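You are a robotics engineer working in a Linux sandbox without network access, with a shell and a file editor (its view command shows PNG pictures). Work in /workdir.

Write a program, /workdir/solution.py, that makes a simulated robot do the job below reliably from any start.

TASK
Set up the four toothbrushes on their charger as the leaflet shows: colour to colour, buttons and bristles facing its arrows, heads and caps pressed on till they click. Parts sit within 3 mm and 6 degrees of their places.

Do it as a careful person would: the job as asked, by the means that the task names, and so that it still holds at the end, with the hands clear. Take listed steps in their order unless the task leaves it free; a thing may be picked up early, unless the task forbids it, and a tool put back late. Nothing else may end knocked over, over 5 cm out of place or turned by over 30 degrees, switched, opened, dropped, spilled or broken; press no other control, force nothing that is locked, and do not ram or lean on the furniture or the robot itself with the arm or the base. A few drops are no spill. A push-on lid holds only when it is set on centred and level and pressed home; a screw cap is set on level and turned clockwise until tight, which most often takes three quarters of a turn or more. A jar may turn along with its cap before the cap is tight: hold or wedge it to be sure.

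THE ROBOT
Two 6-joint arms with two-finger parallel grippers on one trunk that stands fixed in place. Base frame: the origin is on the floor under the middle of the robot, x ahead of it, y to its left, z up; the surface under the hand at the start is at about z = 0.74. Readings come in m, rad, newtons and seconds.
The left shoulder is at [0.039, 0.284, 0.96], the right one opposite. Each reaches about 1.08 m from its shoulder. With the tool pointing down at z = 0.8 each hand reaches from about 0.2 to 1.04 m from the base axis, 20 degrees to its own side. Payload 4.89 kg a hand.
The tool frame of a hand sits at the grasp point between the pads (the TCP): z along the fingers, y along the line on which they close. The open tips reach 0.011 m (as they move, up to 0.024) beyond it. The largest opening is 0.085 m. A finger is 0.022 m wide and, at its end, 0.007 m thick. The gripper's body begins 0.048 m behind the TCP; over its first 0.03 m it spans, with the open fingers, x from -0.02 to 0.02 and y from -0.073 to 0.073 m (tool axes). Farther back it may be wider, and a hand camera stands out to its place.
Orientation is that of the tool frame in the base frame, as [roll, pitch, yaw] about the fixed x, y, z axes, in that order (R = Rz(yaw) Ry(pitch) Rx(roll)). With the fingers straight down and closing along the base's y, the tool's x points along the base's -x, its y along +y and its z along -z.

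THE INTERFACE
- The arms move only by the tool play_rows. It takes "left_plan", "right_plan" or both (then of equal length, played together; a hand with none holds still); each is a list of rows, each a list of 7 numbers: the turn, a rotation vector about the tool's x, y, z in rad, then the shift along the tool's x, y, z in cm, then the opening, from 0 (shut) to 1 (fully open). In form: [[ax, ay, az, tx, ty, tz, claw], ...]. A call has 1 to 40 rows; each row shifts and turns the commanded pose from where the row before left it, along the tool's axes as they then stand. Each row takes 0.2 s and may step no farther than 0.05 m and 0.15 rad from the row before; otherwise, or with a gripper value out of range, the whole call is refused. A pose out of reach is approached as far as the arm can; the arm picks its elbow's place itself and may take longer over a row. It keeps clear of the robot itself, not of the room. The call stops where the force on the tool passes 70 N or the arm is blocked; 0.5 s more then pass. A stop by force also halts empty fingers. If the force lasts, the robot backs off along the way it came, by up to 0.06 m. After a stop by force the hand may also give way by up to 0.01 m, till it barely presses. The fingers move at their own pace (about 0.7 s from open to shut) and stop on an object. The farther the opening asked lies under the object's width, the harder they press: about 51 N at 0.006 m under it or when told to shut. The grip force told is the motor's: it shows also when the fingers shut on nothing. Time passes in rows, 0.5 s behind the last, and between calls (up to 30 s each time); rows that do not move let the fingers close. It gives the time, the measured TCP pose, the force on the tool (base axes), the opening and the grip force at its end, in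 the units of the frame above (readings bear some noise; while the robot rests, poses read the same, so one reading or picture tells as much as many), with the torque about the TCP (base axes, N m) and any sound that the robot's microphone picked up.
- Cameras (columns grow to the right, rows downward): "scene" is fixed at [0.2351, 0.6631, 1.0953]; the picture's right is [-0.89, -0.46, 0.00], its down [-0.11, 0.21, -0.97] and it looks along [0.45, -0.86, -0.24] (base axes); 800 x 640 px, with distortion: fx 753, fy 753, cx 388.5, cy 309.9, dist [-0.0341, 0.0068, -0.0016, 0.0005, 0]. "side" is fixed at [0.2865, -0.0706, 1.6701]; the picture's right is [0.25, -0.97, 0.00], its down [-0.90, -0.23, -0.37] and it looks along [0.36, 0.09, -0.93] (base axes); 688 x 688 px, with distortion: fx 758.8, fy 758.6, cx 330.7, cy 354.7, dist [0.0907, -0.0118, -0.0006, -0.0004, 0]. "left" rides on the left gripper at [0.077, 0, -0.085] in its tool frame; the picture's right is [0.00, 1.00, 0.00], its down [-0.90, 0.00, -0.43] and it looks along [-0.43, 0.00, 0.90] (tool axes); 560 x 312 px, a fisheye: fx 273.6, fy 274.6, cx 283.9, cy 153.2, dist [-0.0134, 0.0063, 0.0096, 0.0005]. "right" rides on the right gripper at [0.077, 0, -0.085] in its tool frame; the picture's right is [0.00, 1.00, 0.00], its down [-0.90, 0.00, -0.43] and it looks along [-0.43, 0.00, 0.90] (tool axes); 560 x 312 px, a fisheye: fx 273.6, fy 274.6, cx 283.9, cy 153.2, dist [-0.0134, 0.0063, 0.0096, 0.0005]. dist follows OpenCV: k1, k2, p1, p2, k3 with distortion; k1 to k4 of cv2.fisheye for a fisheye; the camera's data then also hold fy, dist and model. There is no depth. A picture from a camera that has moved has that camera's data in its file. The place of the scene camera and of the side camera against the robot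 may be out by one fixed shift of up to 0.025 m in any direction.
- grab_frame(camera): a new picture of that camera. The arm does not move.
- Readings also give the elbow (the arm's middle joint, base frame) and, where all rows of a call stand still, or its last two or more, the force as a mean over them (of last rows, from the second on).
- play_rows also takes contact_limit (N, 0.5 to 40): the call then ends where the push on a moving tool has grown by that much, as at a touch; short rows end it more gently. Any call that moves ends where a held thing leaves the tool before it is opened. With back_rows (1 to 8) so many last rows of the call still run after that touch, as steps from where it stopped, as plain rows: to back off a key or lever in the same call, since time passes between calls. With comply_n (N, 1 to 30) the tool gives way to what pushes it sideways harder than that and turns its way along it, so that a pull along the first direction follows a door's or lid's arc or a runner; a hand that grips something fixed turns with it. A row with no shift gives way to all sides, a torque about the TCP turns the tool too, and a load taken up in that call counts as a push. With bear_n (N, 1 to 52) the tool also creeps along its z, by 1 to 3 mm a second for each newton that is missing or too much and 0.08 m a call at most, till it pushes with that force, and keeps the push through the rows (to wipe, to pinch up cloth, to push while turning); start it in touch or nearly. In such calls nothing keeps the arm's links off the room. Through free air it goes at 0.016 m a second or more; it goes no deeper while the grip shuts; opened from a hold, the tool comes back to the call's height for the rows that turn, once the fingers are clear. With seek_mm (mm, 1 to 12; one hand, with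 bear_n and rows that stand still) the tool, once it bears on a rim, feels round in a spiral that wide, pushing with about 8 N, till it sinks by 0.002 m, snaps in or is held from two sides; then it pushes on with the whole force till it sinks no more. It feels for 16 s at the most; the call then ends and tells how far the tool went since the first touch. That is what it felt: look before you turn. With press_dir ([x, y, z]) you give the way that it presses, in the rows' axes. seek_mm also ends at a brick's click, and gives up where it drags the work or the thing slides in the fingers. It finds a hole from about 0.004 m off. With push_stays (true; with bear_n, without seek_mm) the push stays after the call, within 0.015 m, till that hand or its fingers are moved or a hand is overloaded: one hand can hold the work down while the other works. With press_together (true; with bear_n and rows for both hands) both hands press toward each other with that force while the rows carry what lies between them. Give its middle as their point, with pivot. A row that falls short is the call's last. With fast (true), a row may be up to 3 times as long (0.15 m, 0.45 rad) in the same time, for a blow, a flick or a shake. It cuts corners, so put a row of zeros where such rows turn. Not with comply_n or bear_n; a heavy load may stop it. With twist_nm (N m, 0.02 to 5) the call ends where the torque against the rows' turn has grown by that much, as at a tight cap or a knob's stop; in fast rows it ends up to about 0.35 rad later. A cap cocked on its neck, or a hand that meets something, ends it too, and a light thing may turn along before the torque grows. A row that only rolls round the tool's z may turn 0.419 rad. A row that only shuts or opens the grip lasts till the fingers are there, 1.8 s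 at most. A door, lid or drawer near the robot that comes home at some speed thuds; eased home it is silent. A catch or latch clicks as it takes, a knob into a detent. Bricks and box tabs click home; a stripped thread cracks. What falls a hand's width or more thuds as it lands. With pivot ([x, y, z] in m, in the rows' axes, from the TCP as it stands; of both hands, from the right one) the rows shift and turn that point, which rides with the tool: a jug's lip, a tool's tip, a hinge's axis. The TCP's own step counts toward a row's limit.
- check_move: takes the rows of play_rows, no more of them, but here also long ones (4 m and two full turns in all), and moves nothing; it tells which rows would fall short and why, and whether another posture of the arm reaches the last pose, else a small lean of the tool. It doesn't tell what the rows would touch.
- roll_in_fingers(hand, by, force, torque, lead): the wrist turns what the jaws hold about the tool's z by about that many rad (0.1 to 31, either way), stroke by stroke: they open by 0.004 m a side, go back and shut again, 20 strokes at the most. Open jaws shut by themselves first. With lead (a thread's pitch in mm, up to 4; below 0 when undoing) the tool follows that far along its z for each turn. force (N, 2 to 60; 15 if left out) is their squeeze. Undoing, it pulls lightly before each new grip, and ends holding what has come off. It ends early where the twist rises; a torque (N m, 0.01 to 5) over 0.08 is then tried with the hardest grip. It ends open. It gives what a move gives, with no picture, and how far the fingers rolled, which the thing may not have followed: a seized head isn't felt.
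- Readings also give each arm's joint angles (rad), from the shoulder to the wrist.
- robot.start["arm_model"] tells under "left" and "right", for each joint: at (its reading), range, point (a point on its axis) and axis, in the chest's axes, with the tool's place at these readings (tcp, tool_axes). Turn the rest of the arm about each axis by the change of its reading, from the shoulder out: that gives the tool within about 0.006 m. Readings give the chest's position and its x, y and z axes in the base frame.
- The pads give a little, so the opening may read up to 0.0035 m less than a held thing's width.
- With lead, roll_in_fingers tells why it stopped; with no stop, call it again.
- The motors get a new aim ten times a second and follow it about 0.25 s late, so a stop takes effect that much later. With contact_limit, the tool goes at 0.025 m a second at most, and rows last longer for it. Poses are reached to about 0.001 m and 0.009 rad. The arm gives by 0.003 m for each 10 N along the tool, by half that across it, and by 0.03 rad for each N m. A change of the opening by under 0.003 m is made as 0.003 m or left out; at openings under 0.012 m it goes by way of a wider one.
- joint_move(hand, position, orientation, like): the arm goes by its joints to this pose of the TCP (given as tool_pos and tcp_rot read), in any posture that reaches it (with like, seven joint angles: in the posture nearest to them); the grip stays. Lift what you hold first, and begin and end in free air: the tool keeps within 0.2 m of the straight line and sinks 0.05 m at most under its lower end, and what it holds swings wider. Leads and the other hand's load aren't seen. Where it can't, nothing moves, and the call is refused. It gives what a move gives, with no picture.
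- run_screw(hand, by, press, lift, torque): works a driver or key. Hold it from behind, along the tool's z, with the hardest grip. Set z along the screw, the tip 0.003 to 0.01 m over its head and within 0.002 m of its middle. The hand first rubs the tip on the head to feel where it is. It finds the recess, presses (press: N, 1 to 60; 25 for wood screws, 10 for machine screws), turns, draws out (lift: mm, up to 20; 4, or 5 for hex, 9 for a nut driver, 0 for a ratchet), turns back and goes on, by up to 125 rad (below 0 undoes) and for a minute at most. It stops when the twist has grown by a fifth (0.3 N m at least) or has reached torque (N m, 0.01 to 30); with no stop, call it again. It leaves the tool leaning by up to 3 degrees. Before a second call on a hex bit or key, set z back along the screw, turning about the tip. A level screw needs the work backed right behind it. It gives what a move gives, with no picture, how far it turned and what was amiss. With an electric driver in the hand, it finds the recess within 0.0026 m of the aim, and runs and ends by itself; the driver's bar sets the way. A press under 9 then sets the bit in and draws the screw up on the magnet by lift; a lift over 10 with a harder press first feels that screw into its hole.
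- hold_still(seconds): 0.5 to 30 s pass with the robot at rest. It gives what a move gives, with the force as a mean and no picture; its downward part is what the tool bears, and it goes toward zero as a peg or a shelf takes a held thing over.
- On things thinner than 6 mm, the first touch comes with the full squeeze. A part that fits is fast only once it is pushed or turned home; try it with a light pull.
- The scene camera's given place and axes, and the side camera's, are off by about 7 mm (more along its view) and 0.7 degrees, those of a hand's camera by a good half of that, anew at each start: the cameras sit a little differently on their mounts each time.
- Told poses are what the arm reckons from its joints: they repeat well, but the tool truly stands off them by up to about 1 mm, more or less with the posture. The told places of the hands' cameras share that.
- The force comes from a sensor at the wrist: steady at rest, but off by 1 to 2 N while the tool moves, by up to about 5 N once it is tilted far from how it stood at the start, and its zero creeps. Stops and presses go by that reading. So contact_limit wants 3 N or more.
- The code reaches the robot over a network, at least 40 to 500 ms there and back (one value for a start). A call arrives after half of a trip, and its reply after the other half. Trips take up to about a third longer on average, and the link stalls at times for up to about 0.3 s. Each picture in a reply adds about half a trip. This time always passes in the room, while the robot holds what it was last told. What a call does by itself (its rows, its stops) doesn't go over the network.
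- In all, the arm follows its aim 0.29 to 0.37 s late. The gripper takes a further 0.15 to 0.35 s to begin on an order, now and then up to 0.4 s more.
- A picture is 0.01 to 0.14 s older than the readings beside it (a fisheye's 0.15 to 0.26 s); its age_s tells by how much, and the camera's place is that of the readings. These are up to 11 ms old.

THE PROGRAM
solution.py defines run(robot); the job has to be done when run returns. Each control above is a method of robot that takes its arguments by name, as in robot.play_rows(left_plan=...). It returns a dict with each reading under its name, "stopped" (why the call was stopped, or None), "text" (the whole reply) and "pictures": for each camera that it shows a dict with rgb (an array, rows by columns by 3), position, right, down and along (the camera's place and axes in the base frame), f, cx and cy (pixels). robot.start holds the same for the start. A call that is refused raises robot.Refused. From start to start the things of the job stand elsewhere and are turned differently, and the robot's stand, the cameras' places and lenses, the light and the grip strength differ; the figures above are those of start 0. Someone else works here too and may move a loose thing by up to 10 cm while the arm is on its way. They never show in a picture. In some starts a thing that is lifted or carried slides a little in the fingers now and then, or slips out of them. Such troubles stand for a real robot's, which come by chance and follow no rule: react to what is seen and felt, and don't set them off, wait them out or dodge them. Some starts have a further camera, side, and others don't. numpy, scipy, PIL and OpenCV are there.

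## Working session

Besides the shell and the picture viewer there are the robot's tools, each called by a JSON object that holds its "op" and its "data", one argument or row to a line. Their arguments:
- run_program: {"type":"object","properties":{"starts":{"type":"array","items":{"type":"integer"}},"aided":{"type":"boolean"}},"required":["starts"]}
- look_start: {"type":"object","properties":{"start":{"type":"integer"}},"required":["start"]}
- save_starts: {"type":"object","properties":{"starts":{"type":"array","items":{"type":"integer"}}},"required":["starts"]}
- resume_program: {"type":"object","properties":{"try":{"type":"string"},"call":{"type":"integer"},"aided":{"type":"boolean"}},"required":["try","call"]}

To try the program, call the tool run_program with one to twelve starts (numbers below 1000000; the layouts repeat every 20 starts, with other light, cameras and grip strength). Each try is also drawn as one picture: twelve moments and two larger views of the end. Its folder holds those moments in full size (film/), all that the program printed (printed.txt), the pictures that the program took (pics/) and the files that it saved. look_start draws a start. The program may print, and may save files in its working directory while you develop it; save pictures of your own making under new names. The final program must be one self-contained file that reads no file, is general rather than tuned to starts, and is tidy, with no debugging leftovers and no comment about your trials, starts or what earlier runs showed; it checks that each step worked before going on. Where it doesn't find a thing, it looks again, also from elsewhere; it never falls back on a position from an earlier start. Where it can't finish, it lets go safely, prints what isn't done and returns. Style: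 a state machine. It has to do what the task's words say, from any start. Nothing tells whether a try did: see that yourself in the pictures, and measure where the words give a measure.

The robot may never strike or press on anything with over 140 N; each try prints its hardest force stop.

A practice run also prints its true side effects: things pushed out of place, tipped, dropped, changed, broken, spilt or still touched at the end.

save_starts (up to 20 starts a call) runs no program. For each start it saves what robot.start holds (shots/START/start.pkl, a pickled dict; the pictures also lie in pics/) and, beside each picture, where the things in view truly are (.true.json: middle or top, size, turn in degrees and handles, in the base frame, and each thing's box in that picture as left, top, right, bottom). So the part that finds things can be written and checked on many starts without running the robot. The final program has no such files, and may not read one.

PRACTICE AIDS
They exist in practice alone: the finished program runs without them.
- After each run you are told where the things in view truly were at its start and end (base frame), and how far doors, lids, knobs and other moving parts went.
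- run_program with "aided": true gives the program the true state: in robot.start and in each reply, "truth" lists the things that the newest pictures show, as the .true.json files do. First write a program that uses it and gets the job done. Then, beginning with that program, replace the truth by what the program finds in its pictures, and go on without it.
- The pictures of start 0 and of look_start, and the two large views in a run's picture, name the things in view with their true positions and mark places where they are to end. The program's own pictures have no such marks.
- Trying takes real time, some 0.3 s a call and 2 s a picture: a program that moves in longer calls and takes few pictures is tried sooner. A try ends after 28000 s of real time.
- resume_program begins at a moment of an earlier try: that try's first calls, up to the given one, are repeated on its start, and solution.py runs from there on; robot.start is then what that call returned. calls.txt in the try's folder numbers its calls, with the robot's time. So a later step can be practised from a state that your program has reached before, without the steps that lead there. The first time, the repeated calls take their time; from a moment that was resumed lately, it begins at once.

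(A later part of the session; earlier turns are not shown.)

```bash
cd /workdir && cat src/c_view.py
```

```text
# ------------------------------------------------------------------ pictures

CAMERA = frame([-0.43, 0, 0.903], Y, [0.077, 0, -0.085])
# Hue, the spread it may have, and the least saturation, once the picture is white-balanced.
HUES = {"blue": (218, 28, 0.3), "orange": (23, 13, None), "green": (120, 48, 0.22), "pink": (342, 19, 0.22)}


def ramp(value, low, high):
    return np.clip((value - low) / (high - low), 0, 1)


def aimed(target, distance, azimuth, slant, roll=0.0):
    """Tool pose(s) whose camera looks at the target from this side, `slant` off the vertical."""
    slant = np.asarray(slant)[..., None]
    sight = -np.sin(slant) * heading(azimuth) - np.cos(slant) * Z
    camera = frame(sight, heading(azimuth - np.pi / 2), target - np.asarray(distance)[..., None] * sight)
    return camera @ spin(roll) @ pose(rot(-4 * DEG * X)) @ inv(CAMERA)


def ray_box(origin, rays, low, high):
    """How far along each ray it enters each box, in ray lengths; infinite where it misses."""
    rays = np.where(abs(rays) < 1e-9, 1e-9, rays)[..., None, :]
    a, b = (low - origin) / rays, (high - origin) / rays
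    enter, leave = np.minimum(a, b).max(-1), np.maximum(a, b).min(-1)
    return np.where((enter < leave) & (enter > 0), enter, np.inf)


def behind_balls(eye, points, balls):
    """Which points (n, 3) the balls hide from the eye."""
    rays, centres = points - eye, balls[:, :3] - eye
    depth = unit(rays) @ centres.T
    hit = dot(centres, centres) - depth ** 2 < balls[:, 3] ** 2
    return np.any(hit & (depth > 0) & (depth < norm(rays)[:, None]), 1)


def behind_hand(eye, points, tool, width):
    low, high, _ = hand_boxes(width)
    eye = local(tool, eye[None])[0]
    return ray_box(eye, local(tool, points) - eye, low - 0.0008, high + 0.0008).min(-1) < 1


class Palette:
    """White balance of one camera, and how saturated the wooden table looks to it."""

    def __init__(self, views):
        pixels = np.vstack([cv2.blur(view.raw, (3, 3))[:view.size[1] * 3 // 5:3, ::3].reshape(-1, 3)
                            for view in views]).astype(np.float32)
        _, saturation, value = cv2.cvtColor(pixels[None], cv2.COLOR_RGB2HSV)[0].T
        grey = pixels[(saturation < 0.3) & (value > 60) & (value < 240)]
        self.white = np.median(grey / grey.mean(1, keepdims=True), 0)
        hue, saturation, _ = cv2.cvtColor(pixels[None] / self.white, cv2.COLOR_RGB2HSV)[0].T
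        self.wood = np.median(saturation[(abs(hue - 28) < 18) & (saturation > 0.25)])


class View:
    """One picture of a hand's fisheye camera, with where both hands stood."""

    def __init__(self, picture, arm, hands):
        self.arm, self.hands = arm, hands
        self.raw = np.ascontiguousarray(picture["rgb"], np.uint8)
        self.size = np.array(self.raw.shape[1::-1])
        self.focal = np.array([picture["f"], picture["fy"]])
        self.centre = np.array([picture["cx"], picture["cy"]])
        self.bend = np.r_[np.array(picture["dist"])[::-1], 1]
        self.told = frame(picture["along"], picture["right"], picture["position"])
        self.offset = np.eye(4)
        self.layers = {}

    @property
    def camera(self):
        return self.told @ self.arm.mount_error @ self.offset

    @property
    def eye(self):
        return self.camera[:3, 3]

    def project(self, points):
        camera = self.camera
        ray = (points - camera[:3, 3]) @ camera[:3, :3]
        sideways = norm(ray[..., :2]) + 1e-12
        angle = np.minimum(np.arctan2(sideways, ray[..., 2]), 1.5)
        scale = angle * np.polyval(self.bend, angle * angle) / sideways
        return ray[..., :2] * scale[..., None] * self.focal + self.centre

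    def layer(self, name):
        """The balanced picture ("rgb"), or how surely each pixel shows a colour, wood or open view."""
        if not self.layers:
            rgb = self.raw.astype(np.float32) / self.arm.palette.white
            hue, saturation, value = cv2.split(cv2.cvtColor(cv2.GaussianBlur(rgb, (0, 0), 0.7), cv2.COLOR_RGB2HSV))

            def like(middle, spread, least):
                return (ramp(abs((hue - middle + 180) % 360 - 180), spread + 4, spread - 4)
                        * ramp(saturation, least - 0.04, least + 0.04) * ramp(saturation * value, 6, 11))

            self.layers = {colour: like(middle, spread, least or self.arm.palette.wood + 0.11)
                           for colour, (middle, spread, least) in HUES.items()}
            self.layers.update(rgb=rgb, value=value, open=self.open_view(),
                               wood=like(28, 14, 0.2) * (1 - self.layers["orange"]))
        return self.layers[name]

    def open_view(self):
        mask = np.zeros(self.size[::-1], np.uint8)
        cv2.circle(mask, tuple(self.centre.astype(int).tolist()), int(self.focal[0]), 1, -1)
        for tool, width in self.hands:
            corners = carry(tool, hand_points(width)[:, :3]).reshape(-1, 27, 3)
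            for box, ahead in zip(corners, unit(corners - self.eye) @ self.camera[:3, 2]):
                if ahead.min() > 0.05:
                    cv2.fillConvexPoly(mask, cv2.convexHull(self.project(box).round().astype(np.int32)), 0)
        return mask.astype(np.float32)

    def sample(self, name, pixels):
        layer = self.layer(name)
        flat = pixels.reshape(-1, 2).astype(np.float32)
        sheet = np.pad(flat, ((0, 256 - len(flat) % 256), (0, 0))).reshape(-1, 256, 2)
        values = cv2.remap(layer, sheet, None, cv2.INTER_LINEAR)
        return values.reshape((-1,) + layer.shape[2:])[:len(flat)].reshape(pixels.shape[:-1] + layer.shape[2:])

    def at(self, name, points):
        return self.sample(name, self.project(points))

    def sees(self, points, blockers):
        pixels = self.project(points)
        seen = np.all((pixels > 4) & (pixels < self.size - 5), -1) & (norm(pixels - self.centre) < self.focal[0])
        for tool, width in self.hands:
            seen &= ~behind_hand(self.eye, points, tool, width)
        return seen & ~behind_balls(self.eye, points, blockers)

    def find_edges(self, colour, pixels, normals, reach):
        """Where along each normal the colour ends, in pixels; NaN where it doesn't."""
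        steps = np.arange(-reach - 3, reach + 3.1, 0.5)
        line = pixels[:, None] + steps[:, None] * normals[:, None]
        rgb = self.sample("rgb", line)
        rows = np.arange(len(pixels))
        if colour == "white":
            amount = rgb.min(-1)
            members = [amount / np.maximum(amount.max(1, keepdims=True), 80)]
        else:
            members = [self.sample(colour, line)]
        if colour == "orange":  # In a glare it is as pale as the wood.
            members.append(0.6 * (members[0] + self.sample("wood", line)))
        drop = np.max([each[:, :-12] + each[:, 2:-10] + each[:, 4:-8] - each[:, 8:-4] - each[:, 10:-2] - each[:, 12:]
                       for each in members], 0) / 3
        best = np.argmax(drop * (1 - 0.25 * (steps[6:-6] / reach) ** 2), 1)
        if colour != "white":
            # Only the share of the colour that the background lacks counts, so shadows don't.
            outside = unit(rgb[rows, best + 12] + 15)
            inside = rgb[rows, best]
            amount = dot(rgb, (inside - dot(inside, outside)[:, None] * outside)[:, None])
        slope = -ndimage.gaussian_filter1d(amount, 1.2, axis=1, order=1, mode="nearest")
        window = best[:, None] + np.arange(2, 11)
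        weight = slope[rows[:, None], window]
        weight = np.maximum(weight - 0.4 * weight.max(1, keepdims=True), 1e-9)
        fringe = 0.35 * (colour != "white")
        return np.where(drop[rows, best] > 0.35, dot(weight, steps[window]) / weight.sum(1) + fringe, np.nan)


# --------------------------------------------------- fitting models to edges

ARROW = np.array([[29.8, -6.2, 0], [41.6, 0, 0], [29.8, 6.2, 0]]) * MM
BUTTON_HEIGHT, BUTTON_RADIUS, BUTTON_FACE = 82 * MM, 5 * MM, 15.5 * MM
STRIPE_HEIGHTS, STRIPE_HALF, STRIPE_FACE = np.linspace(47, 63, 7) * MM, 1.25 * MM, 14.4 * MM


def silhouette(shape, eye):
    """Points on the edge of the coloured body as seen from the eye, with tangents and outward vectors."""
    profile = shape.profile[shape.profile[:, 0] <= shape.coloured]
    slopes = np.diff(profile[:, 1]) / np.diff(profile[:, 0])
    found = []
    for (low, radius), (high, _), slope in zip(profile, profile[1:], slopes):
        cosine = (radius + slope * (eye[2] - low)) / norm(eye[:2])
        for sign in (-1, 1) if abs(cosine) < 1 else ():
            out = heading(np.arctan2(eye[1], eye[0]) + sign * np.arccos(cosine))
            rise = np.arange(0.001, high - low, 0.002)[:, None]
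            points = (low + rise) * Z + (radius + slope * rise) * out
            found.append(np.stack(np.broadcast_arrays(points, Z + slope * out, out - slope * Z)))
    out = circle(1, 0, 2 * int(shape.radius / 0.0007))
    normals = [-Z + 0 * out, *(unit(out - slope * Z) for slope in slopes), Z + 0 * out]
    for (height, radius), below, above in zip(profile, normals, normals[1:]):
        points = radius * out + height * Z
        shows = [dot(normal, eye - points) for normal in (below, above)]
        if height == shape.coloured < shape.length:
            keep, outward = shows[0] > 0.25 * norm(eye[:2]), above
        else:
            keep = shows[0] * shows[1] < 0
            outward = unit(abs(shows[1])[:, None] * below + abs(shows[0])[:, None] * above)
        found.append(np.stack([points, np.cross(Z, out), outward])[:, keep])
    return np.concatenate(found, 1)


def button_edges(eye):
    """Like silhouette, for the white button and stripe that stand proud of a handle's front."""
    out = np.vstack([circle(1, 0, 16)[:, [2, 0, 1]], np.repeat([Y, -Y], len(STRIPE_HEIGHTS), 0)])
    points = np.vstack([BUTTON_RADIUS * out[:16] + BUTTON_HEIGHT * Z + BUTTON_FACE * X,
                        STRIPE_HALF * out[16:] + np.outer(np.tile(STRIPE_HEIGHTS, 2), Z) + STRIPE_FACE * X])
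    wall_shows = dot(out, eye - points) > 0
    points[wall_shows, 0] = np.sqrt(HANDLE.radius ** 2 - points[wall_shows, 1] ** 2)
    facing = abs(bearing(eye)) < 42 * DEG
    return np.stack([points, np.cross(X, out), -out])[:, :len(points) * facing]


def model_edges(thing, eye, marks):
    """Lists (colour, edges) for a part or the charger, in its own frame."""
    if thing.shape is CUP:
        sides = np.roll(ARROW, -1, 0) - ARROW
        arrow = np.concatenate([np.stack([ARROW + share * sides, unit(sides), unit(np.cross(sides, Z))])
                                for share in np.linspace(0.25, 0.75, 5)], 1)
        moves = [np.array([y * Y + DECK * Z, 0 * Y, 0 * Y])[:, None] for y in CUP_PLACES]
        cups = [(colour, silhouette(CUP, eye - move[0, 0]) + move) for colour, move in zip(thing.order, moves)]
        arrows = np.concatenate([arrow + move for move in moves], 1)
        return cups + [("white", arrows[:, ~behind_balls(eye, arrows[0], thing.rims)])] * marks
    edges = silhouette(thing.shape, eye)
    if thing.shape is HEAD:
        brush = np.c_[np.outer([0.054, 0.06, 0.066], Z), np.full(3, 0.009)]
        edges = edges[:, ~behind_balls(eye, edges[0], brush) & (edges[0, :, 2] < 0.044)]
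    if thing.shape is HANDLE:
        edges = edges[:, abs(edges[0, :, 2] - 0.096) > 0.0035]
        edges = np.concatenate([edges] + [button_edges(eye)] * marks, 1)
    return [(thing.colour, edges)]


class Estimate:
    """A pose under refinement, and how far it may stray from where it began.

    `stray` gives three distances and three angles, along and about the axes of
    the frame `about` (the pose itself if left out).
    """

    def __init__(self, start, stray, about=None):
        self.pose, self.start, self.stray = start, start, np.array(stray)
        self.about = start if about is None else about

    def strain(self, t):
        moved = inv(self.about) @ t @ inv(self.start) @ self.about
        return np.concatenate([moved[..., :3, 3], rotvec(moved[..., :3, :3])], -1) / self.stray


class Guess(Estimate):
    """The estimate for a part or the charger; with `marks`, its button or arrows count too."""

    def __init__(self, world, thing, start, stray=(0.02, 0.02, 0.02, 0.3, 0.3, 0.3), about=None, marks=False):
        super().__init__(start, stray, about)
        self.thing, self.marks = thing, marks
        self.blockers, self.lookalikes = world.obstacles([thing]), world.lookalikes(thing)
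        self.support = []

    @property
    def match(self):
        """The share of its expected edges that the pictures bear out."""
        found, expected = np.sum(self.support, 0)
        return found / max(expected, 20)

    @property
    def matches(self):
        """The same for each picture; NaN for one that hardly shows the thing."""
        return np.array([found / expected if expected >= 12 else np.nan for found, expected in self.support])

    def trust(self, points, view):
        """Seen nearly end-on, a glossy handle mirrors the table, and its edges mean little."""
        sine = norm(np.cross(unit(points - view.eye), self.pose[:3, 2]))
        return 0.02 + ramp(sine, 0.35, 0.7) ** 2 if self.thing.shape is HANDLE else 1

    def edge_errors(self, view, reach):
        """For each model edge in sight: its point, its miss in pixels, and the pixels per metre it moves."""
        found = []
        for colour, edges in model_edges(self.thing, local(self.pose, view.eye[None])[0], self.marks):
            points, tangents, outward = edges @ self.pose[:3, :3].T
            points = points + self.pose[:3, 3]
            seen = view.sees(points, self.blockers)
            seen &= ~behind_balls(view.eye, points + unit(points - view.eye), self.lookalikes)
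            points, tangents, outward = points[seen], tangents[seen], outward[seen]
            pixels = view.project(points)
            rate = (view.project(points[:, None] + 1e-5 * np.eye(3)) - pixels[:, None]) / 1e-5
            normals = unit(np.einsum("nk,nkj->nj", tangents, rate))[:, ::-1] * [1, -1]
            normals *= np.sign(np.einsum("nk,nkj,nj->n", outward, rate, normals))[:, None]
            miss = view.find_edges(colour, pixels, normals, reach) if seen.any() else np.empty(0)
            found.append(np.c_[points, miss, np.einsum("nkj,nj->nk", rate, normals)])
        found = np.vstack(found)
        return found[:, :3], found[:, 3], found[:, 4:]


WIDE_REACHES = (14, 14, 10, 8, 6, 4, 3, 2, 2, 2)


def fit(guesses, views, reaches=(6, 4, 3, 2, 2), loose=(), camera_stray=(0.0007, 0.002)):
    """Refine the guesses by their edges. For each group of views in `loose`, the camera may shift."""
    cameras = [Estimate(np.eye(4), np.repeat(camera_stray, 3)) for _ in loose]
    for camera, group in zip(cameras, loose):
        camera.pose = group[0].offset
    unknowns = [*guesses, *cameras]
    columns = {unknown: slice(6 * i, 6 * i + 6) for i, unknown in enumerate(unknowns)}
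    for reach in reaches:
        normal, right = np.zeros((6 * len(unknowns),) * 2), np.zeros(6 * len(unknowns))
        for unknown, span in columns.items():
            strain = unknown.strain(unknown.pose)
            rows = (unknown.strain(unknown.pose @ nudge(1e-6 * np.eye(6))) - strain).T / 1e-6
            normal[span, span], right[span] = rows.T @ rows, -rows.T @ strain
        for guess in guesses:
            guess.support = []
            for view in views:
                points, miss, rate = guess.edge_errors(view, reach)
                guess.support.append((np.sum(abs(miss) < 1.2), len(miss)))
                good = np.isfinite(miss)
                points, miss, rate = points[good], miss[good], rate[good]
                rows = np.zeros((len(miss), len(right)))
                movers = [(guess, guess.pose, 1)]
                movers += [(camera, view.camera, -1) for camera, group in zip(cameras, loose) if view in group]
                for unknown, t, sign in movers:
                    turned = sign * rate @ t[:3, :3]
                    rows[:, columns[unknown]] = np.c_[turned, np.cross(local(t, points), turned)]
                weight = guess.trust(points, view) / (1 + (miss / (0.35 * reach)) ** 2)
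                normal += rows.T @ (weight[:, None] * rows)
                right += rows.T @ (weight * miss)
        for unknown, step in zip(unknowns, np.linalg.solve(normal, right).reshape(-1, 6)):
            unknown.pose = unknown.pose @ nudge(step)
        for camera, group in zip(cameras, loose):
            for view in group:
                view.offset = camera.pose


def calibrate(world, arm, views):
    """Learn from pictures of the charger how the arm's camera sits on its mount. True if they all agree."""
    guess = Guess(world, world.charger, world.charger.pose, marks=True)
    fit([guess], views, WIDE_REACHES, loose=[views], camera_stray=(0.004, 0.01))
    agreed = guess.match > 0.75 and not np.any(guess.matches < 0.35)
    if agreed:
        world.charger.pose, arm.mount_error = guess.pose, arm.mount_error @ views[0].offset
    for view in views:
        view.offset = np.eye(4)
    return agreed
```

```bash
cd /workdir && cat src/d_find.py src/e_look.py
```

```text
# ------------------------------------------------------------ finding things

CELL = 0.003
MAP_X, MAP_Y = np.arange(0.15, 1.2, CELL), np.arange(-0.85, 0.85, CELL)


def plan_view(views, height, names):
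    """Maps of a level plane: for each layer, its mean over the views that show each cell, and their count."""
    points = lattice(MAP_X, MAP_Y, [height]).reshape(len(MAP_X), len(MAP_Y), 3).astype(np.float32)
    sums, count = dict.fromkeys(names, 0), 0
    for view in views:
        pixels = view.project(points)
        shown = view.sample("open", pixels)
        count = count + shown
        for name in names:
            sums[name] = sums[name] + shown * view.sample(name, pixels)
    return {name: total / np.maximum(count, 1) for name, total in sums.items()}, count


def on_map(chart, points):
    cells = (points[..., :2] - [MAP_X[0], MAP_Y[0]]) / CELL
    return ndimage.map_coordinates(chart, np.moveaxis(cells, -1, 0), order=1)


def peaks(chart, height, blur, least, allowed=lambda points: slice(None)):
    """The places of a map's local maxima, highest first."""
    chart = ndimage.gaussian_filter(chart, blur / CELL)
    i, j = np.nonzero((chart == ndimage.maximum_filter(chart, 9)) & (chart > least))
    places = np.c_[MAP_X[i], MAP_Y[j], np.full(len(i), height)][np.argsort(-chart[i, j])]
    return places[allowed(places)][:12]


def find_charger(world, views):
    """Look for four cups of the four colours in a row; the arrows tell the front. True if found."""
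    height = world.table + RIM
    charts, count = plan_view(views, height, COLOURS)
    charts = {colour: chart * (count > 1.5) for colour, chart in charts.items()}
    spots = {colour: peaks(charts[colour], height, 0.01, 0.25) for colour in COLOURS}
    smooth = {colour: ndimage.gaussian_filter(charts[colour], 0.01 / CELL) for colour in COLOURS}
    rows = []
    for order in itertools.permutations(COLOURS):
        for first, last in itertools.product(spots[order[0]], spots[order[-1]]):
            if abs(norm(last - first) - np.ptp(CUP_PLACES)) < 0.02:
                middle, row = (first + last) / 2, unit(last - first)
                score = min(on_map(smooth[c], (middle + y * row)[None])[0] for c, y in zip(order, CUP_PLACES))
                rows.append((score, order, frame(Z, np.cross(row, Z), middle - (RIM - 0.005) * Z)))
    rows = sorted((row for row in rows if row[0] > 0.2), key=lambda row: row[0])[-2:]

    def agreement(row):
        _, world.charger.order, start = row
        guesses = [Guess(world, world.charger, start, marks=True) for _ in views]
        for guess, view in zip(guesses, views):
            fit([guess], [view], reaches=(10, 6, 3, 2))
        return sum(guess.support[0][0] for guess in guesses)

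    if rows:
        _, world.charger.order, world.charger.pose = max(rows, key=agreement)
    return bool(rows)


def settle_charger(world, views):
    """Fit the charger, as standing flat unless it lies across the board's edge or on something. Returns the guess."""
    free = Guess(world, world.charger, world.charger.pose, marks=True)
    fit([free], views, WIDE_REACHES[2:])
    place = free.pose[:3, 3]
    flat = Guess(world, world.charger, frame(Z, free.pose[:3, 0], np.r_[place[:2], world.ground(place)]),
                 (0.01, 0.01, 3e-4, 1e-4, 1e-4, 0.1), marks=True)
    fit([flat], views)
    on_board = world.off_board(carry(free.pose, world.charger.balls[:, :3])) < 0
    return flat if on_board.all() == on_board.any() and flat.match > free.match - 0.06 else free


def climb(score, tries, spread, rounds=6):
    """A narrowing random search round the best of the poses tried. Returns a pose and its score."""
    random = np.random.default_rng(0)
    for scale in 0.65 ** np.arange(rounds):
        steps = np.vstack([np.zeros(6), random.normal(0, scale, (100, 6)) * spread])
        tries = tries[np.argmax(score(tries))] @ nudge(steps)
    scores = score(tries)
    return tries[np.argmax(scores)], scores.max()


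def find_outline(wood, height, sides, allowed):
    """The level pose at which bare wood begins along the sides, which run anticlockwise."""
    sides = np.pad(np.array(sides), ((0, 0), (0, 0), (0, 1)))
    points = np.vstack(np.linspace(sides[:, 0], sides[:, 1], 12)[1:-1])
    outward = np.tile(unit(np.cross(sides[:, 1] - sides[:, 0], Z)), (10, 1))

    def contrast(poses):
        return np.mean([np.sign(off) * on_map(wood, carry(poses, points + off * outward))
                        for off in (-0.012, -0.003, 0.003, 0.012)], (0, 2)) * 2

    grid = lattice(MAP_X[::4], MAP_Y[::4], [height], np.arange(-16, 17, 4) * DEG)
    grid = grid[allowed(grid[:, :3])]
    best, score = climb(contrast, shift(grid[:, :3]) @ spin(grid[:, 3]), (0.01, 0.01, 0, 0, 0, 0.04))
    return best if score > 0.45 else None


def find_furniture(world, views):
    """Map the table top, and on it the board and the leaflet's foot. True if both were found."""
    low, high = (plan_view(views, world.table + rise, ["wood"])[0]["wood"] for rise in (0, BOARD[1, 2]))
    patches, _ = ndimage.label(low > 0.6)
    sizes = np.bincount(patches.ravel(), low.ravel() > 0.6)
    hull = cv2.convexHull(np.argwhere(patches == np.argmax(sizes))[:, ::-1].astype(np.int32))
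    world.inland = ndimage.distance_transform_edt(cv2.fillConvexPoly(np.zeros(low.shape), hull, 1)) * CELL
    world.walls = min(world.walls[0], MAP_Y[hull[..., 0].min()]), max(world.walls[1], MAP_Y[hull[..., 0].max()])

    def covered(points):
        return (on_map(world.inland, points) > 0.05) & (on_map(ndimage.uniform_filter(low, 25), points) < 0.2)

    corners = BOARD[1, :2] * np.array([[1, 1], [-1, 1], [-1, -1], [1, -1], [1, 1]])
    world.board = find_outline(high, world.table, list(zip(corners, corners[1:])), covered)
    corners = np.array([[0.03, 1], [0, 1], [0, 0], [0, -1], [0.03, -1]]) * [1, LEAFLET_WIDTH / 2]
    world.leaflet = find_outline(low, world.table, list(zip(corners, corners[1:])),
                                 lambda points: covered(points + 0.05 * X) & (world.off_board(points + 0.05 * X) > 0))
    return world.board is not None and world.leaflet is not None


def likeness(part, views, middles):
    """How well the part's colour fills its outline and ends there, with the body's middle at each pose."""
    shape, half = part.shape, part.shape.coloured / 2
    rise = np.linspace(-0.85, 0.85, 6)[:, None] * half
    cosine, sine, _ = heading(np.linspace(0.6, np.pi - 0.6, 4)).T[..., None]
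    axis, middle = middles[:, None, :3, 2], middles[:, None, :3, 3]
    spine = middle + rise * axis
    total, count = 0, 0
    for view in views:
        sight = unit(middle - view.eye)
        side = unit(np.cross(axis, sight))
        up, tip = np.cross(sight, side), dot(axis, sight)[..., None]
        edge = [spine + sign * shape.radius_at(half + rise) * side for sign in (-1, 1)]
        outward = [sign * side + 0 * rise for sign in (-1, 1)]
        for sign, bulge in ((-1, -abs(tip)), (1, abs(tip) if shape.coloured == shape.length else tip)):
            edge.append(middle + sign * half * axis
                        + shape.radius_at(half + sign * half) * (cosine * side + sine * bulge * up))
            outward.append(unit(cosine * sign * bulge * side + sign * sine * up))
        edge, outward = np.concatenate(edge, 1), np.concatenate(outward, 1) * 0.0022
        inner, outer, core = (view.at(part.colour, points).mean(1) for points in (edge - outward, edge + outward, spine))
        shown = view.at("open", middle[:, 0])
        total, count = total + shown * (0.7 * inner + 0.3 * core - outer), count + shown
    return total / np.maximum(count, min(len(views), 2))


def both_ways(part, t):
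    """The pose and its reverse, as far as the part could rest so and its outline would hardly tell."""
    ways = [t, t @ pose(rot(np.pi * X), part.shape.coloured * Z)]
    return [way for way in ways[:1 if part.shape is HEAD else 2] if way[2, 2] > -0.7 or part.shape is not HANDLE]


def settle(world, part, start, views):
    """Fit a loose part, as standing or lying flat if the pictures allow that. Returns the guess."""
    shape, half = part.shape, part.shape.coloured / 2
    free = Guess(world, part, start, (0.01, 0.01, 0.01, 0.15, 0.15, 0.01), start @ shift(half * Z))
    fit([free], views)
    axis, middle = free.pose[:3, 2], along(free.pose, half)
    if abs(axis[2]) > 0.7:
        axis, height = np.sign(axis[2]) * Z, half
    else:
        dip = 3 * DEG * (shape is HEAD)
        axis, height = unit(axis * [1, 1, 0]) - dip * Z, shape.radius - dip * half / 2
    middle = np.r_[middle[:2], world.ground(middle) + height]
    resting = Guess(world, part, frame(axis, free.pose[:3, 0], middle) @ shift(-half * Z),
                    (0.01, 0.01, 3e-4, 0.002, 0.002, 0.1), shift(middle))
    fit([resting], views, reaches=(4, 3, 2, 2))
    return resting if resting.match > free.match - 0.06 else free


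def search(world, part, views):
    """Look for the part anywhere on the table in these pictures. Returns its pose or None."""
    shape, half = part.shape, part.shape.coloured / 2
    taken = world.lookalikes(part)

    def possible(points):
        return ((on_map(world.inland, points) > 0) & (points[:, 2] > world.table) & (world.off_leaflet(points) > 0.007)
                & (np.min(norm(points[:, None] - taken[:, :3]) - taken[:, 3], 1) > 0.002))

    found = []
    lying = frame(heading(np.arange(0, 360, 20) * DEG), Z, np.zeros(3))
    for rise, turns in ((half, np.eye(4)[None]), (shape.radius, lying)):
        height = world.table + BOARD[1, 2] / 2 + rise
        charts, count = plan_view(views, height, [part.colour])
        for spot in peaks(charts[part.colour] * (count > 1.5), height, 0.005, 0.2, possible):
            spot[2] = world.ground(spot) + rise
            nearest = sorted(views, key=lambda view: norm(view.eye - spot) - view.at("open", spot))[:5]
            starts = shift(spot) @ turns[:, None] @ shift(np.outer(np.linspace(-0.6, 0.6, 5), half * Z))
            middle, score = climb(lambda poses: likeness(part, nearest, poses), np.vstack(starts),
                                  (0.004, 0.004, 0.005, 0.15, 0.15, 0))
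            if score > 0.3 and possible(middle[None, :3, 3])[0]:
                found.append((score, middle @ shift(-half * Z)))
    starts = [way for _, start in sorted(found, key=lambda entry: entry[0])[-3:] for way in both_ways(part, start)]
    if part.tries and world.mate(part).seated:
        starts += [world.seat(part) @ shift(rise * Z) for rise in np.linspace(0, OVERLAP[shape], 4)]
    guesses = [settle(world, part, start, views) for start in starts]
    guesses = [guess for guess in guesses if guess.match > 0.5 and np.sum(guess.matches > 0.7) > 1
               and world.off_leaflet(along(guess.pose, half)[None])[0] > 0.007]
    best = max(guesses, key=lambda guess: guess.match - 0.4 / np.sum(guess.matches > 0.7), default=None)
    return best and best.pose


def foot_evidence(guess, view):
    """Signs that a part is not the other way round: a cap's dark mouth, a handle's white shoulder."""
    eye = local(guess.pose, view.eye[None])[0]
    toward = guess.pose @ spin(np.arctan2(eye[1], eye[0]))
    if guess.thing.shape is CAP:
        hole = carry(toward, np.vstack([circle(radius, 0, 12) for radius in (0.002, 0.004, 0.006)]))
        far_rim = carry(toward, 0.0096 * heading(np.arange(100, 261, 10) * DEG))
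        inside, rim = (view.at("rgb", points) @ [0.3, 0.59, 0.11] + 1 for points in (hole, far_rim))
        facing = -unit(eye)[2] * view.sees(np.vstack([hole, far_rim]), guess.blockers).all()
        return np.clip(8 * (0.86 - np.percentile(inside, 25) / np.median(rim)), -1, 1) * ramp(facing, 0.2, 0.45)
    heights, sides = lattice(np.linspace(0.105, 0.118, 8), [-1, 1]).T[..., None]
    inner, outer = (carry(toward, heights * Z + sides * (HANDLE.radius_at(heights) + off) * Y)
                    for off in (-0.0012, 0.0012))
    step = np.log((view.at("rgb", inner) + 10) / (view.at("rgb", outer) + 10))[:, 2]
    return 3 * np.sum(abs((step * view.sees(outer, guess.blockers)).reshape(-1, 2).mean(0)))


def find_foot(world, part, views):
    """Put the part's pose the right way round. True if the pictures told clearly."""
    ways = both_ways(part, part.pose)
    if len(ways) == 1:
        return True
    guesses = [settle(world, part, way, views) for way in ways]
    evidence = [3 * guess.match + sum(foot_evidence(guess, view) for view in views) for guess in guesses]
    part.pose = guesses[np.argmax(evidence)].pose
    return np.ptp(evidence) > 0.9


# A head's back plate and bristles as boxes (low corners, high corners), and the height of its coloured tufts.
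BRUSH = np.array([[[-5, -5, 50], [-1, -4.1, 51]], [[-1, 5, 70], [6.8, 4.1, 69]]]) * MM
BAND_HEIGHT, BAND_HALF = 59.6 * MM, 2.8 * MM


def front_evidence(part, poses, view, blockers):
    """How well a handle's white marks, or a head's coloured tufts, show where each pose puts them."""
    eyes = local(poses, view.eye[None])
    if part.shape is HANDLE:
        spots = np.r_[STRIPE_HEIGHTS[::2], BUTTON_HEIGHT + np.array([-0.002, 0, 0.002])][:, None] * Z
        aside = np.where(spots[:, 2] > 0.07, 0.55, 0.27)
        normals = np.vstack([heading(sign * aside) for sign in (0, -1, 1)])
        points = np.tile(spots, (3, 1)) + STRIPE_FACE * normals
        facing = ramp(unit(eyes[:, 0, :2] - STRIPE_FACE * X[:2])[:, 0], 0.35, 0.6)
        points = carry(poses, points)
        mark, left, right = np.split(view.at(part.colour, points), 3, 1)
        seen = view.sees(np.vstack(points[:, :len(spots)]), blockers).reshape(mark.shape)
        return facing * np.mean(seen * ((left + right) / 2 - mark), 1)
    middle = along(poses[0], BAND_HEIGHT)
    window = lattice(*[np.arange(-11, 11.1, 0.8) * MM] * 2, [0])
    points = carry(frame(middle - view.eye, poses[0, :3, 2], middle), window)
    points = points[view.sees(points, blockers)]
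    if len(points) < len(window) / 2:
        return np.zeros(len(poses))
    rays = local(poses, points) - eyes
    plate, bristles = np.moveaxis(np.minimum(ray_box(eyes[:, :, None], rays, *BRUSH), 9), -1, 0)
    tufts = (bristles < plate) & (abs(eyes[..., 2] + bristles * rays[..., 2] - BAND_HEIGHT) < BAND_HALF)
    heights = np.arange(0.002, HEAD.coloured, 0.002)
    neck = behind_balls(view.eye, points, placed(poses[0], np.c_[np.outer(heights, Z), HEAD.radius_at(heights)]))
    expected, coloured = tufts | (neck & (bristles == plate)), view.at(part.colour, points)
    return (expected @ coloured) / (np.maximum(expected, coloured).sum(1) + 1)


def find_front(world, part, views):
    """Turn the part's pose about its axis to where its front is seen. True if the pictures told clearly."""
    turns = np.arange(0, 360, 3) * DEG
    poses, blockers = part.pose @ spin(turns), world.obstacles([part])
    evidence = sum(front_evidence(part, poses, view, blockers) for view in views)
    best = np.argmax(ndimage.gaussian_filter1d(evidence, 1.5, mode="wrap"))
    clear = evidence[best] - evidence[abs(wrap(turns - turns[best])) > 40 * DEG].max() > 0.25
    if clear:
        guess = Guess(world, part, poses[best], (3e-4, 3e-4, 3e-4, 0.002, 0.002, 0.1), marks=True)
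        fit([guess], views, (3, 2, 2))
        part.pose = guess.pose
    return clear


# ------------------------------------------------------------------- looking

# Where each hand photographs its half of the table from: x, y, z, turn and lean in degrees.
SURVEY = np.array([[0.33, 0.3, 1.1, 0, 0], [0.55, 0.28, 1.05, 15, 0], [0.74, 0.26, 1.03, -10, 8],
                   [0.72, 0.05, 1.03, 0, 8], [0.55, 0.07, 1.05, 0, 0], [0.38, 0.07, 1.05, 0, -15]])


def look(world, arm):
    picture = arm.robot.grab_frame(camera=arm.name)["pictures"][arm.name]
    return View(picture, arm, [(each.tool, each.width) for each in world.arms])


def look_around(world, arm, scatter):
    """Photograph the arm's half of the table, from places up to `scatter` off the usual ones."""
    views = []
    for x, y, z, turn, lean in SURVEY:
        place = [x, y * arm.side, z] + world.random.uniform([-1, -1, 0], 1) * scatter
        legs = world.way(arm, downward(place, turn * arm.side * DEG, lean * DEG), 0.01)
        if legs:
            arm.follow(legs)
            views.append(look(world, arm))
    world.travel(arm, arm.rest)
    return views


def look_at(world, arm, points, azimuth, slant, distance, ignore=(), unlike=(), roll=0.0):
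    """Photograph the points from about this side, with a free view that is unlike the views given."""
    target, other = points.mean(0), world.other(arm)
    farther, aside, slants, rolled = lattice([0, 0.03, 0.06, 0.1, 0.15], np.arange(-180, 180, 15) * DEG,
                                             np.arange(10, 71, 15) * DEG, np.arange(-180, 180, 90) * DEG).T
    tools = aimed(target, distance + farther, azimuth + aside, slants, roll + rolled)
    eyes = (tools @ CAMERA)[:, :3, 3]
    cost = 6 * farther + 0.7 * abs(aside) + 1.5 * abs(slants - slant) + 0.3 * abs(rolled)
    for view in unlike:
        cost += 3 * ramp(angle_between(eyes - target, view.eye - target), 50 * DEG, 0)
    best = np.argsort(np.where(arm.linkage.angles(tools)[1], cost, np.inf))[:500]
    best = best[world.room_at(arm, tools[best], arm.width) > 0.014][:80]
    blockers = np.vstack([world.obstacles(ignore), other.links()])
    hidden = np.array([np.mean(behind_balls(eye, points, blockers) | behind_hand(eye, points, other.tool, other.width))
                       for eye in eyes[best]])
    for tool in tools[best[np.argsort(cost[best] + 3 * hidden)]][:12:3]:
        legs = world.way(arm, tool)
        if legs:
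            arm.follow(legs)
            return look(world, arm)
    raise Setback(f"the {arm.name} camera finds no place to look from")


def body_points(part, low=0.0, high=1.0):
    """Points on the part's coloured body, between these shares of its length."""
    heights = np.linspace(low, high, 4) * part.shape.coloured
    return carry(part.pose, np.vstack([circle(part.shape.radius_at(height), height, 4) for height in heights]))


def upright(part):
    return part.pose[2, 2] > np.cos(20 * DEG)


def examine(world, arm, part):
    """Look at a part from several sides, until its place, its foot and its front are all clear. Returns the views."""
    views, misses = [], 0
    for turn in np.array([35, -35, 0, 110, -110, 180]) * DEG * -arm.side:
        axis = part.pose[:3, 2]
        end_on = part.shape is CAP and abs(axis[2]) < 0.7
        azimuth = bearing(-np.copysign(1, axis[0]) * axis) if end_on else np.pi
        views.append(look_at(world, arm, body_points(part), azimuth + turn, (55 if end_on else 40) * DEG,
                             0.15 + 0.3 * part.shape.length, [part], views[-2:]))
        if len(views) < 2:
            continue
        guess = settle(world, part, part.pose, views)
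        found = guess.pose
        if not (np.all(guess.matches[-2:] > 0.55) and np.mean(guess.matches[-2:]) > 0.7):
            views, misses = views[-2:], misses + 1
            found = search(world, part, views)
        if found is not None:
            moved = norm(along(found, part.shape.coloured / 2) - along(part.pose, part.shape.coloured / 2))
            part.pose = found
            if (moved < 0.03 and find_foot(world, part, views)
                    and (part.shape is CAP or not upright(part) or find_front(world, part, views))):
                return views
        elif misses > 2:
            break
    raise Setback(f"the {part.name} cannot be made out where it was")


def check_neighbours(world, part, views):
    """Follow the loose parts round this one that the pictures no longer show where they were."""
    for other in world.parts.values():
        if other is part or other.seated or other.pose is None or gap(other.pose, part.pose)[0] > 0.2:
            continue
        guess = Guess(world, other, other.pose, (0.002, 0.002, 0.001, 0.02, 0.02, 0.02))
        fit([guess], views, (3, 2))
        if np.all(guess.matches < 0.3):
            found = search(world, other, views)
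            other.pose = other.pose if found is None else found


def held_guess(world, arm):
    """A guess at the held part that allows for how it may slide between the pads."""
    part = arm.held
    closing = arm.tool[:3, 1] if abs(arm.in_hand[1, 2]) < 0.7 else arm.tool[:3, 0]
    stray = (0.001, 0.006, 0.006, 0.2, 0.02, 0.001)
    return Guess(world, part, part.pose, stray, frame(part.pose[:3, 2], closing, arm.tool[:3, 3]))


def standing_guess(world, thing):
    """A guess at the charger, or at a part that stands upright on it."""
    if thing is world.charger:
        return Guess(world, thing, thing.pose, (0.003, 0.003, 3e-4, 0.001, 0.001, 0.02), marks=True)
    start = frame(world.charger.pose[:3, 2], thing.pose[:3, 0], thing.pose[:3, 3])
    lean, turn = (0.005, 0.1) if thing.shape is HANDLE else (0.03, 0.001)
    return Guess(world, thing, start, (0.002, 0.002, 0.003, lean, lean, turn), start @ shift(thing.shape.coloured / 2 * Z))


def watch(world, arm, points, ignore):
    """Pictures of what the arm holds: two by the other hand's camera, from different sides, and one by its own."""
    watcher, views = world.other(arm), []
    for azimuth in (50, 140):
        views.append(look_at(world, watcher, points, watcher.side * azimuth * DEG, 55 * DEG, 0.2, ignore, views))
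    return views + [look(world, arm)]


def measure_held(world, arm, views, mate=None):
    """Learn how the part sits in the fingers, and just where its mate stands. True if the pictures agree."""
    part = arm.held
    to_middle = arm.in_hand @ shift(part.shape.coloured / 2 * Z)
    slid, _ = climb(lambda tools: likeness(part, views, tools @ to_middle), arm.tool[None],
                    (0.008, 0.001, 0.008, 0, 0.3, 0), rounds=8)
    guesses = [held_guess(world, arm) for _ in range(3)]
    guesses[2].pose = slid @ arm.in_hand
    for guess, reaches in zip(guesses, (WIDE_REACHES[4:], WIDE_REACHES, WIDE_REACHES[3:])):
        fit([guess], views, reaches)
    held = guesses[np.argmax(np.array([guess.match for guess in guesses]) + [0.03, 0, 0])]
    if mate:
        below = standing_guess(world, mate)
        fit([held, below], views, WIDE_REACHES[3:], loose=[[view] for view in views])
        if below.match < 0.5:
            raise Setback(f"the {mate.name} is no longer where it was")
        mate.pose = below.pose
    if held.match > 0.5:
        arm.hold(part, held.pose)
    return held.match > 0.65 and not np.any(held.matches < 0.4)
```

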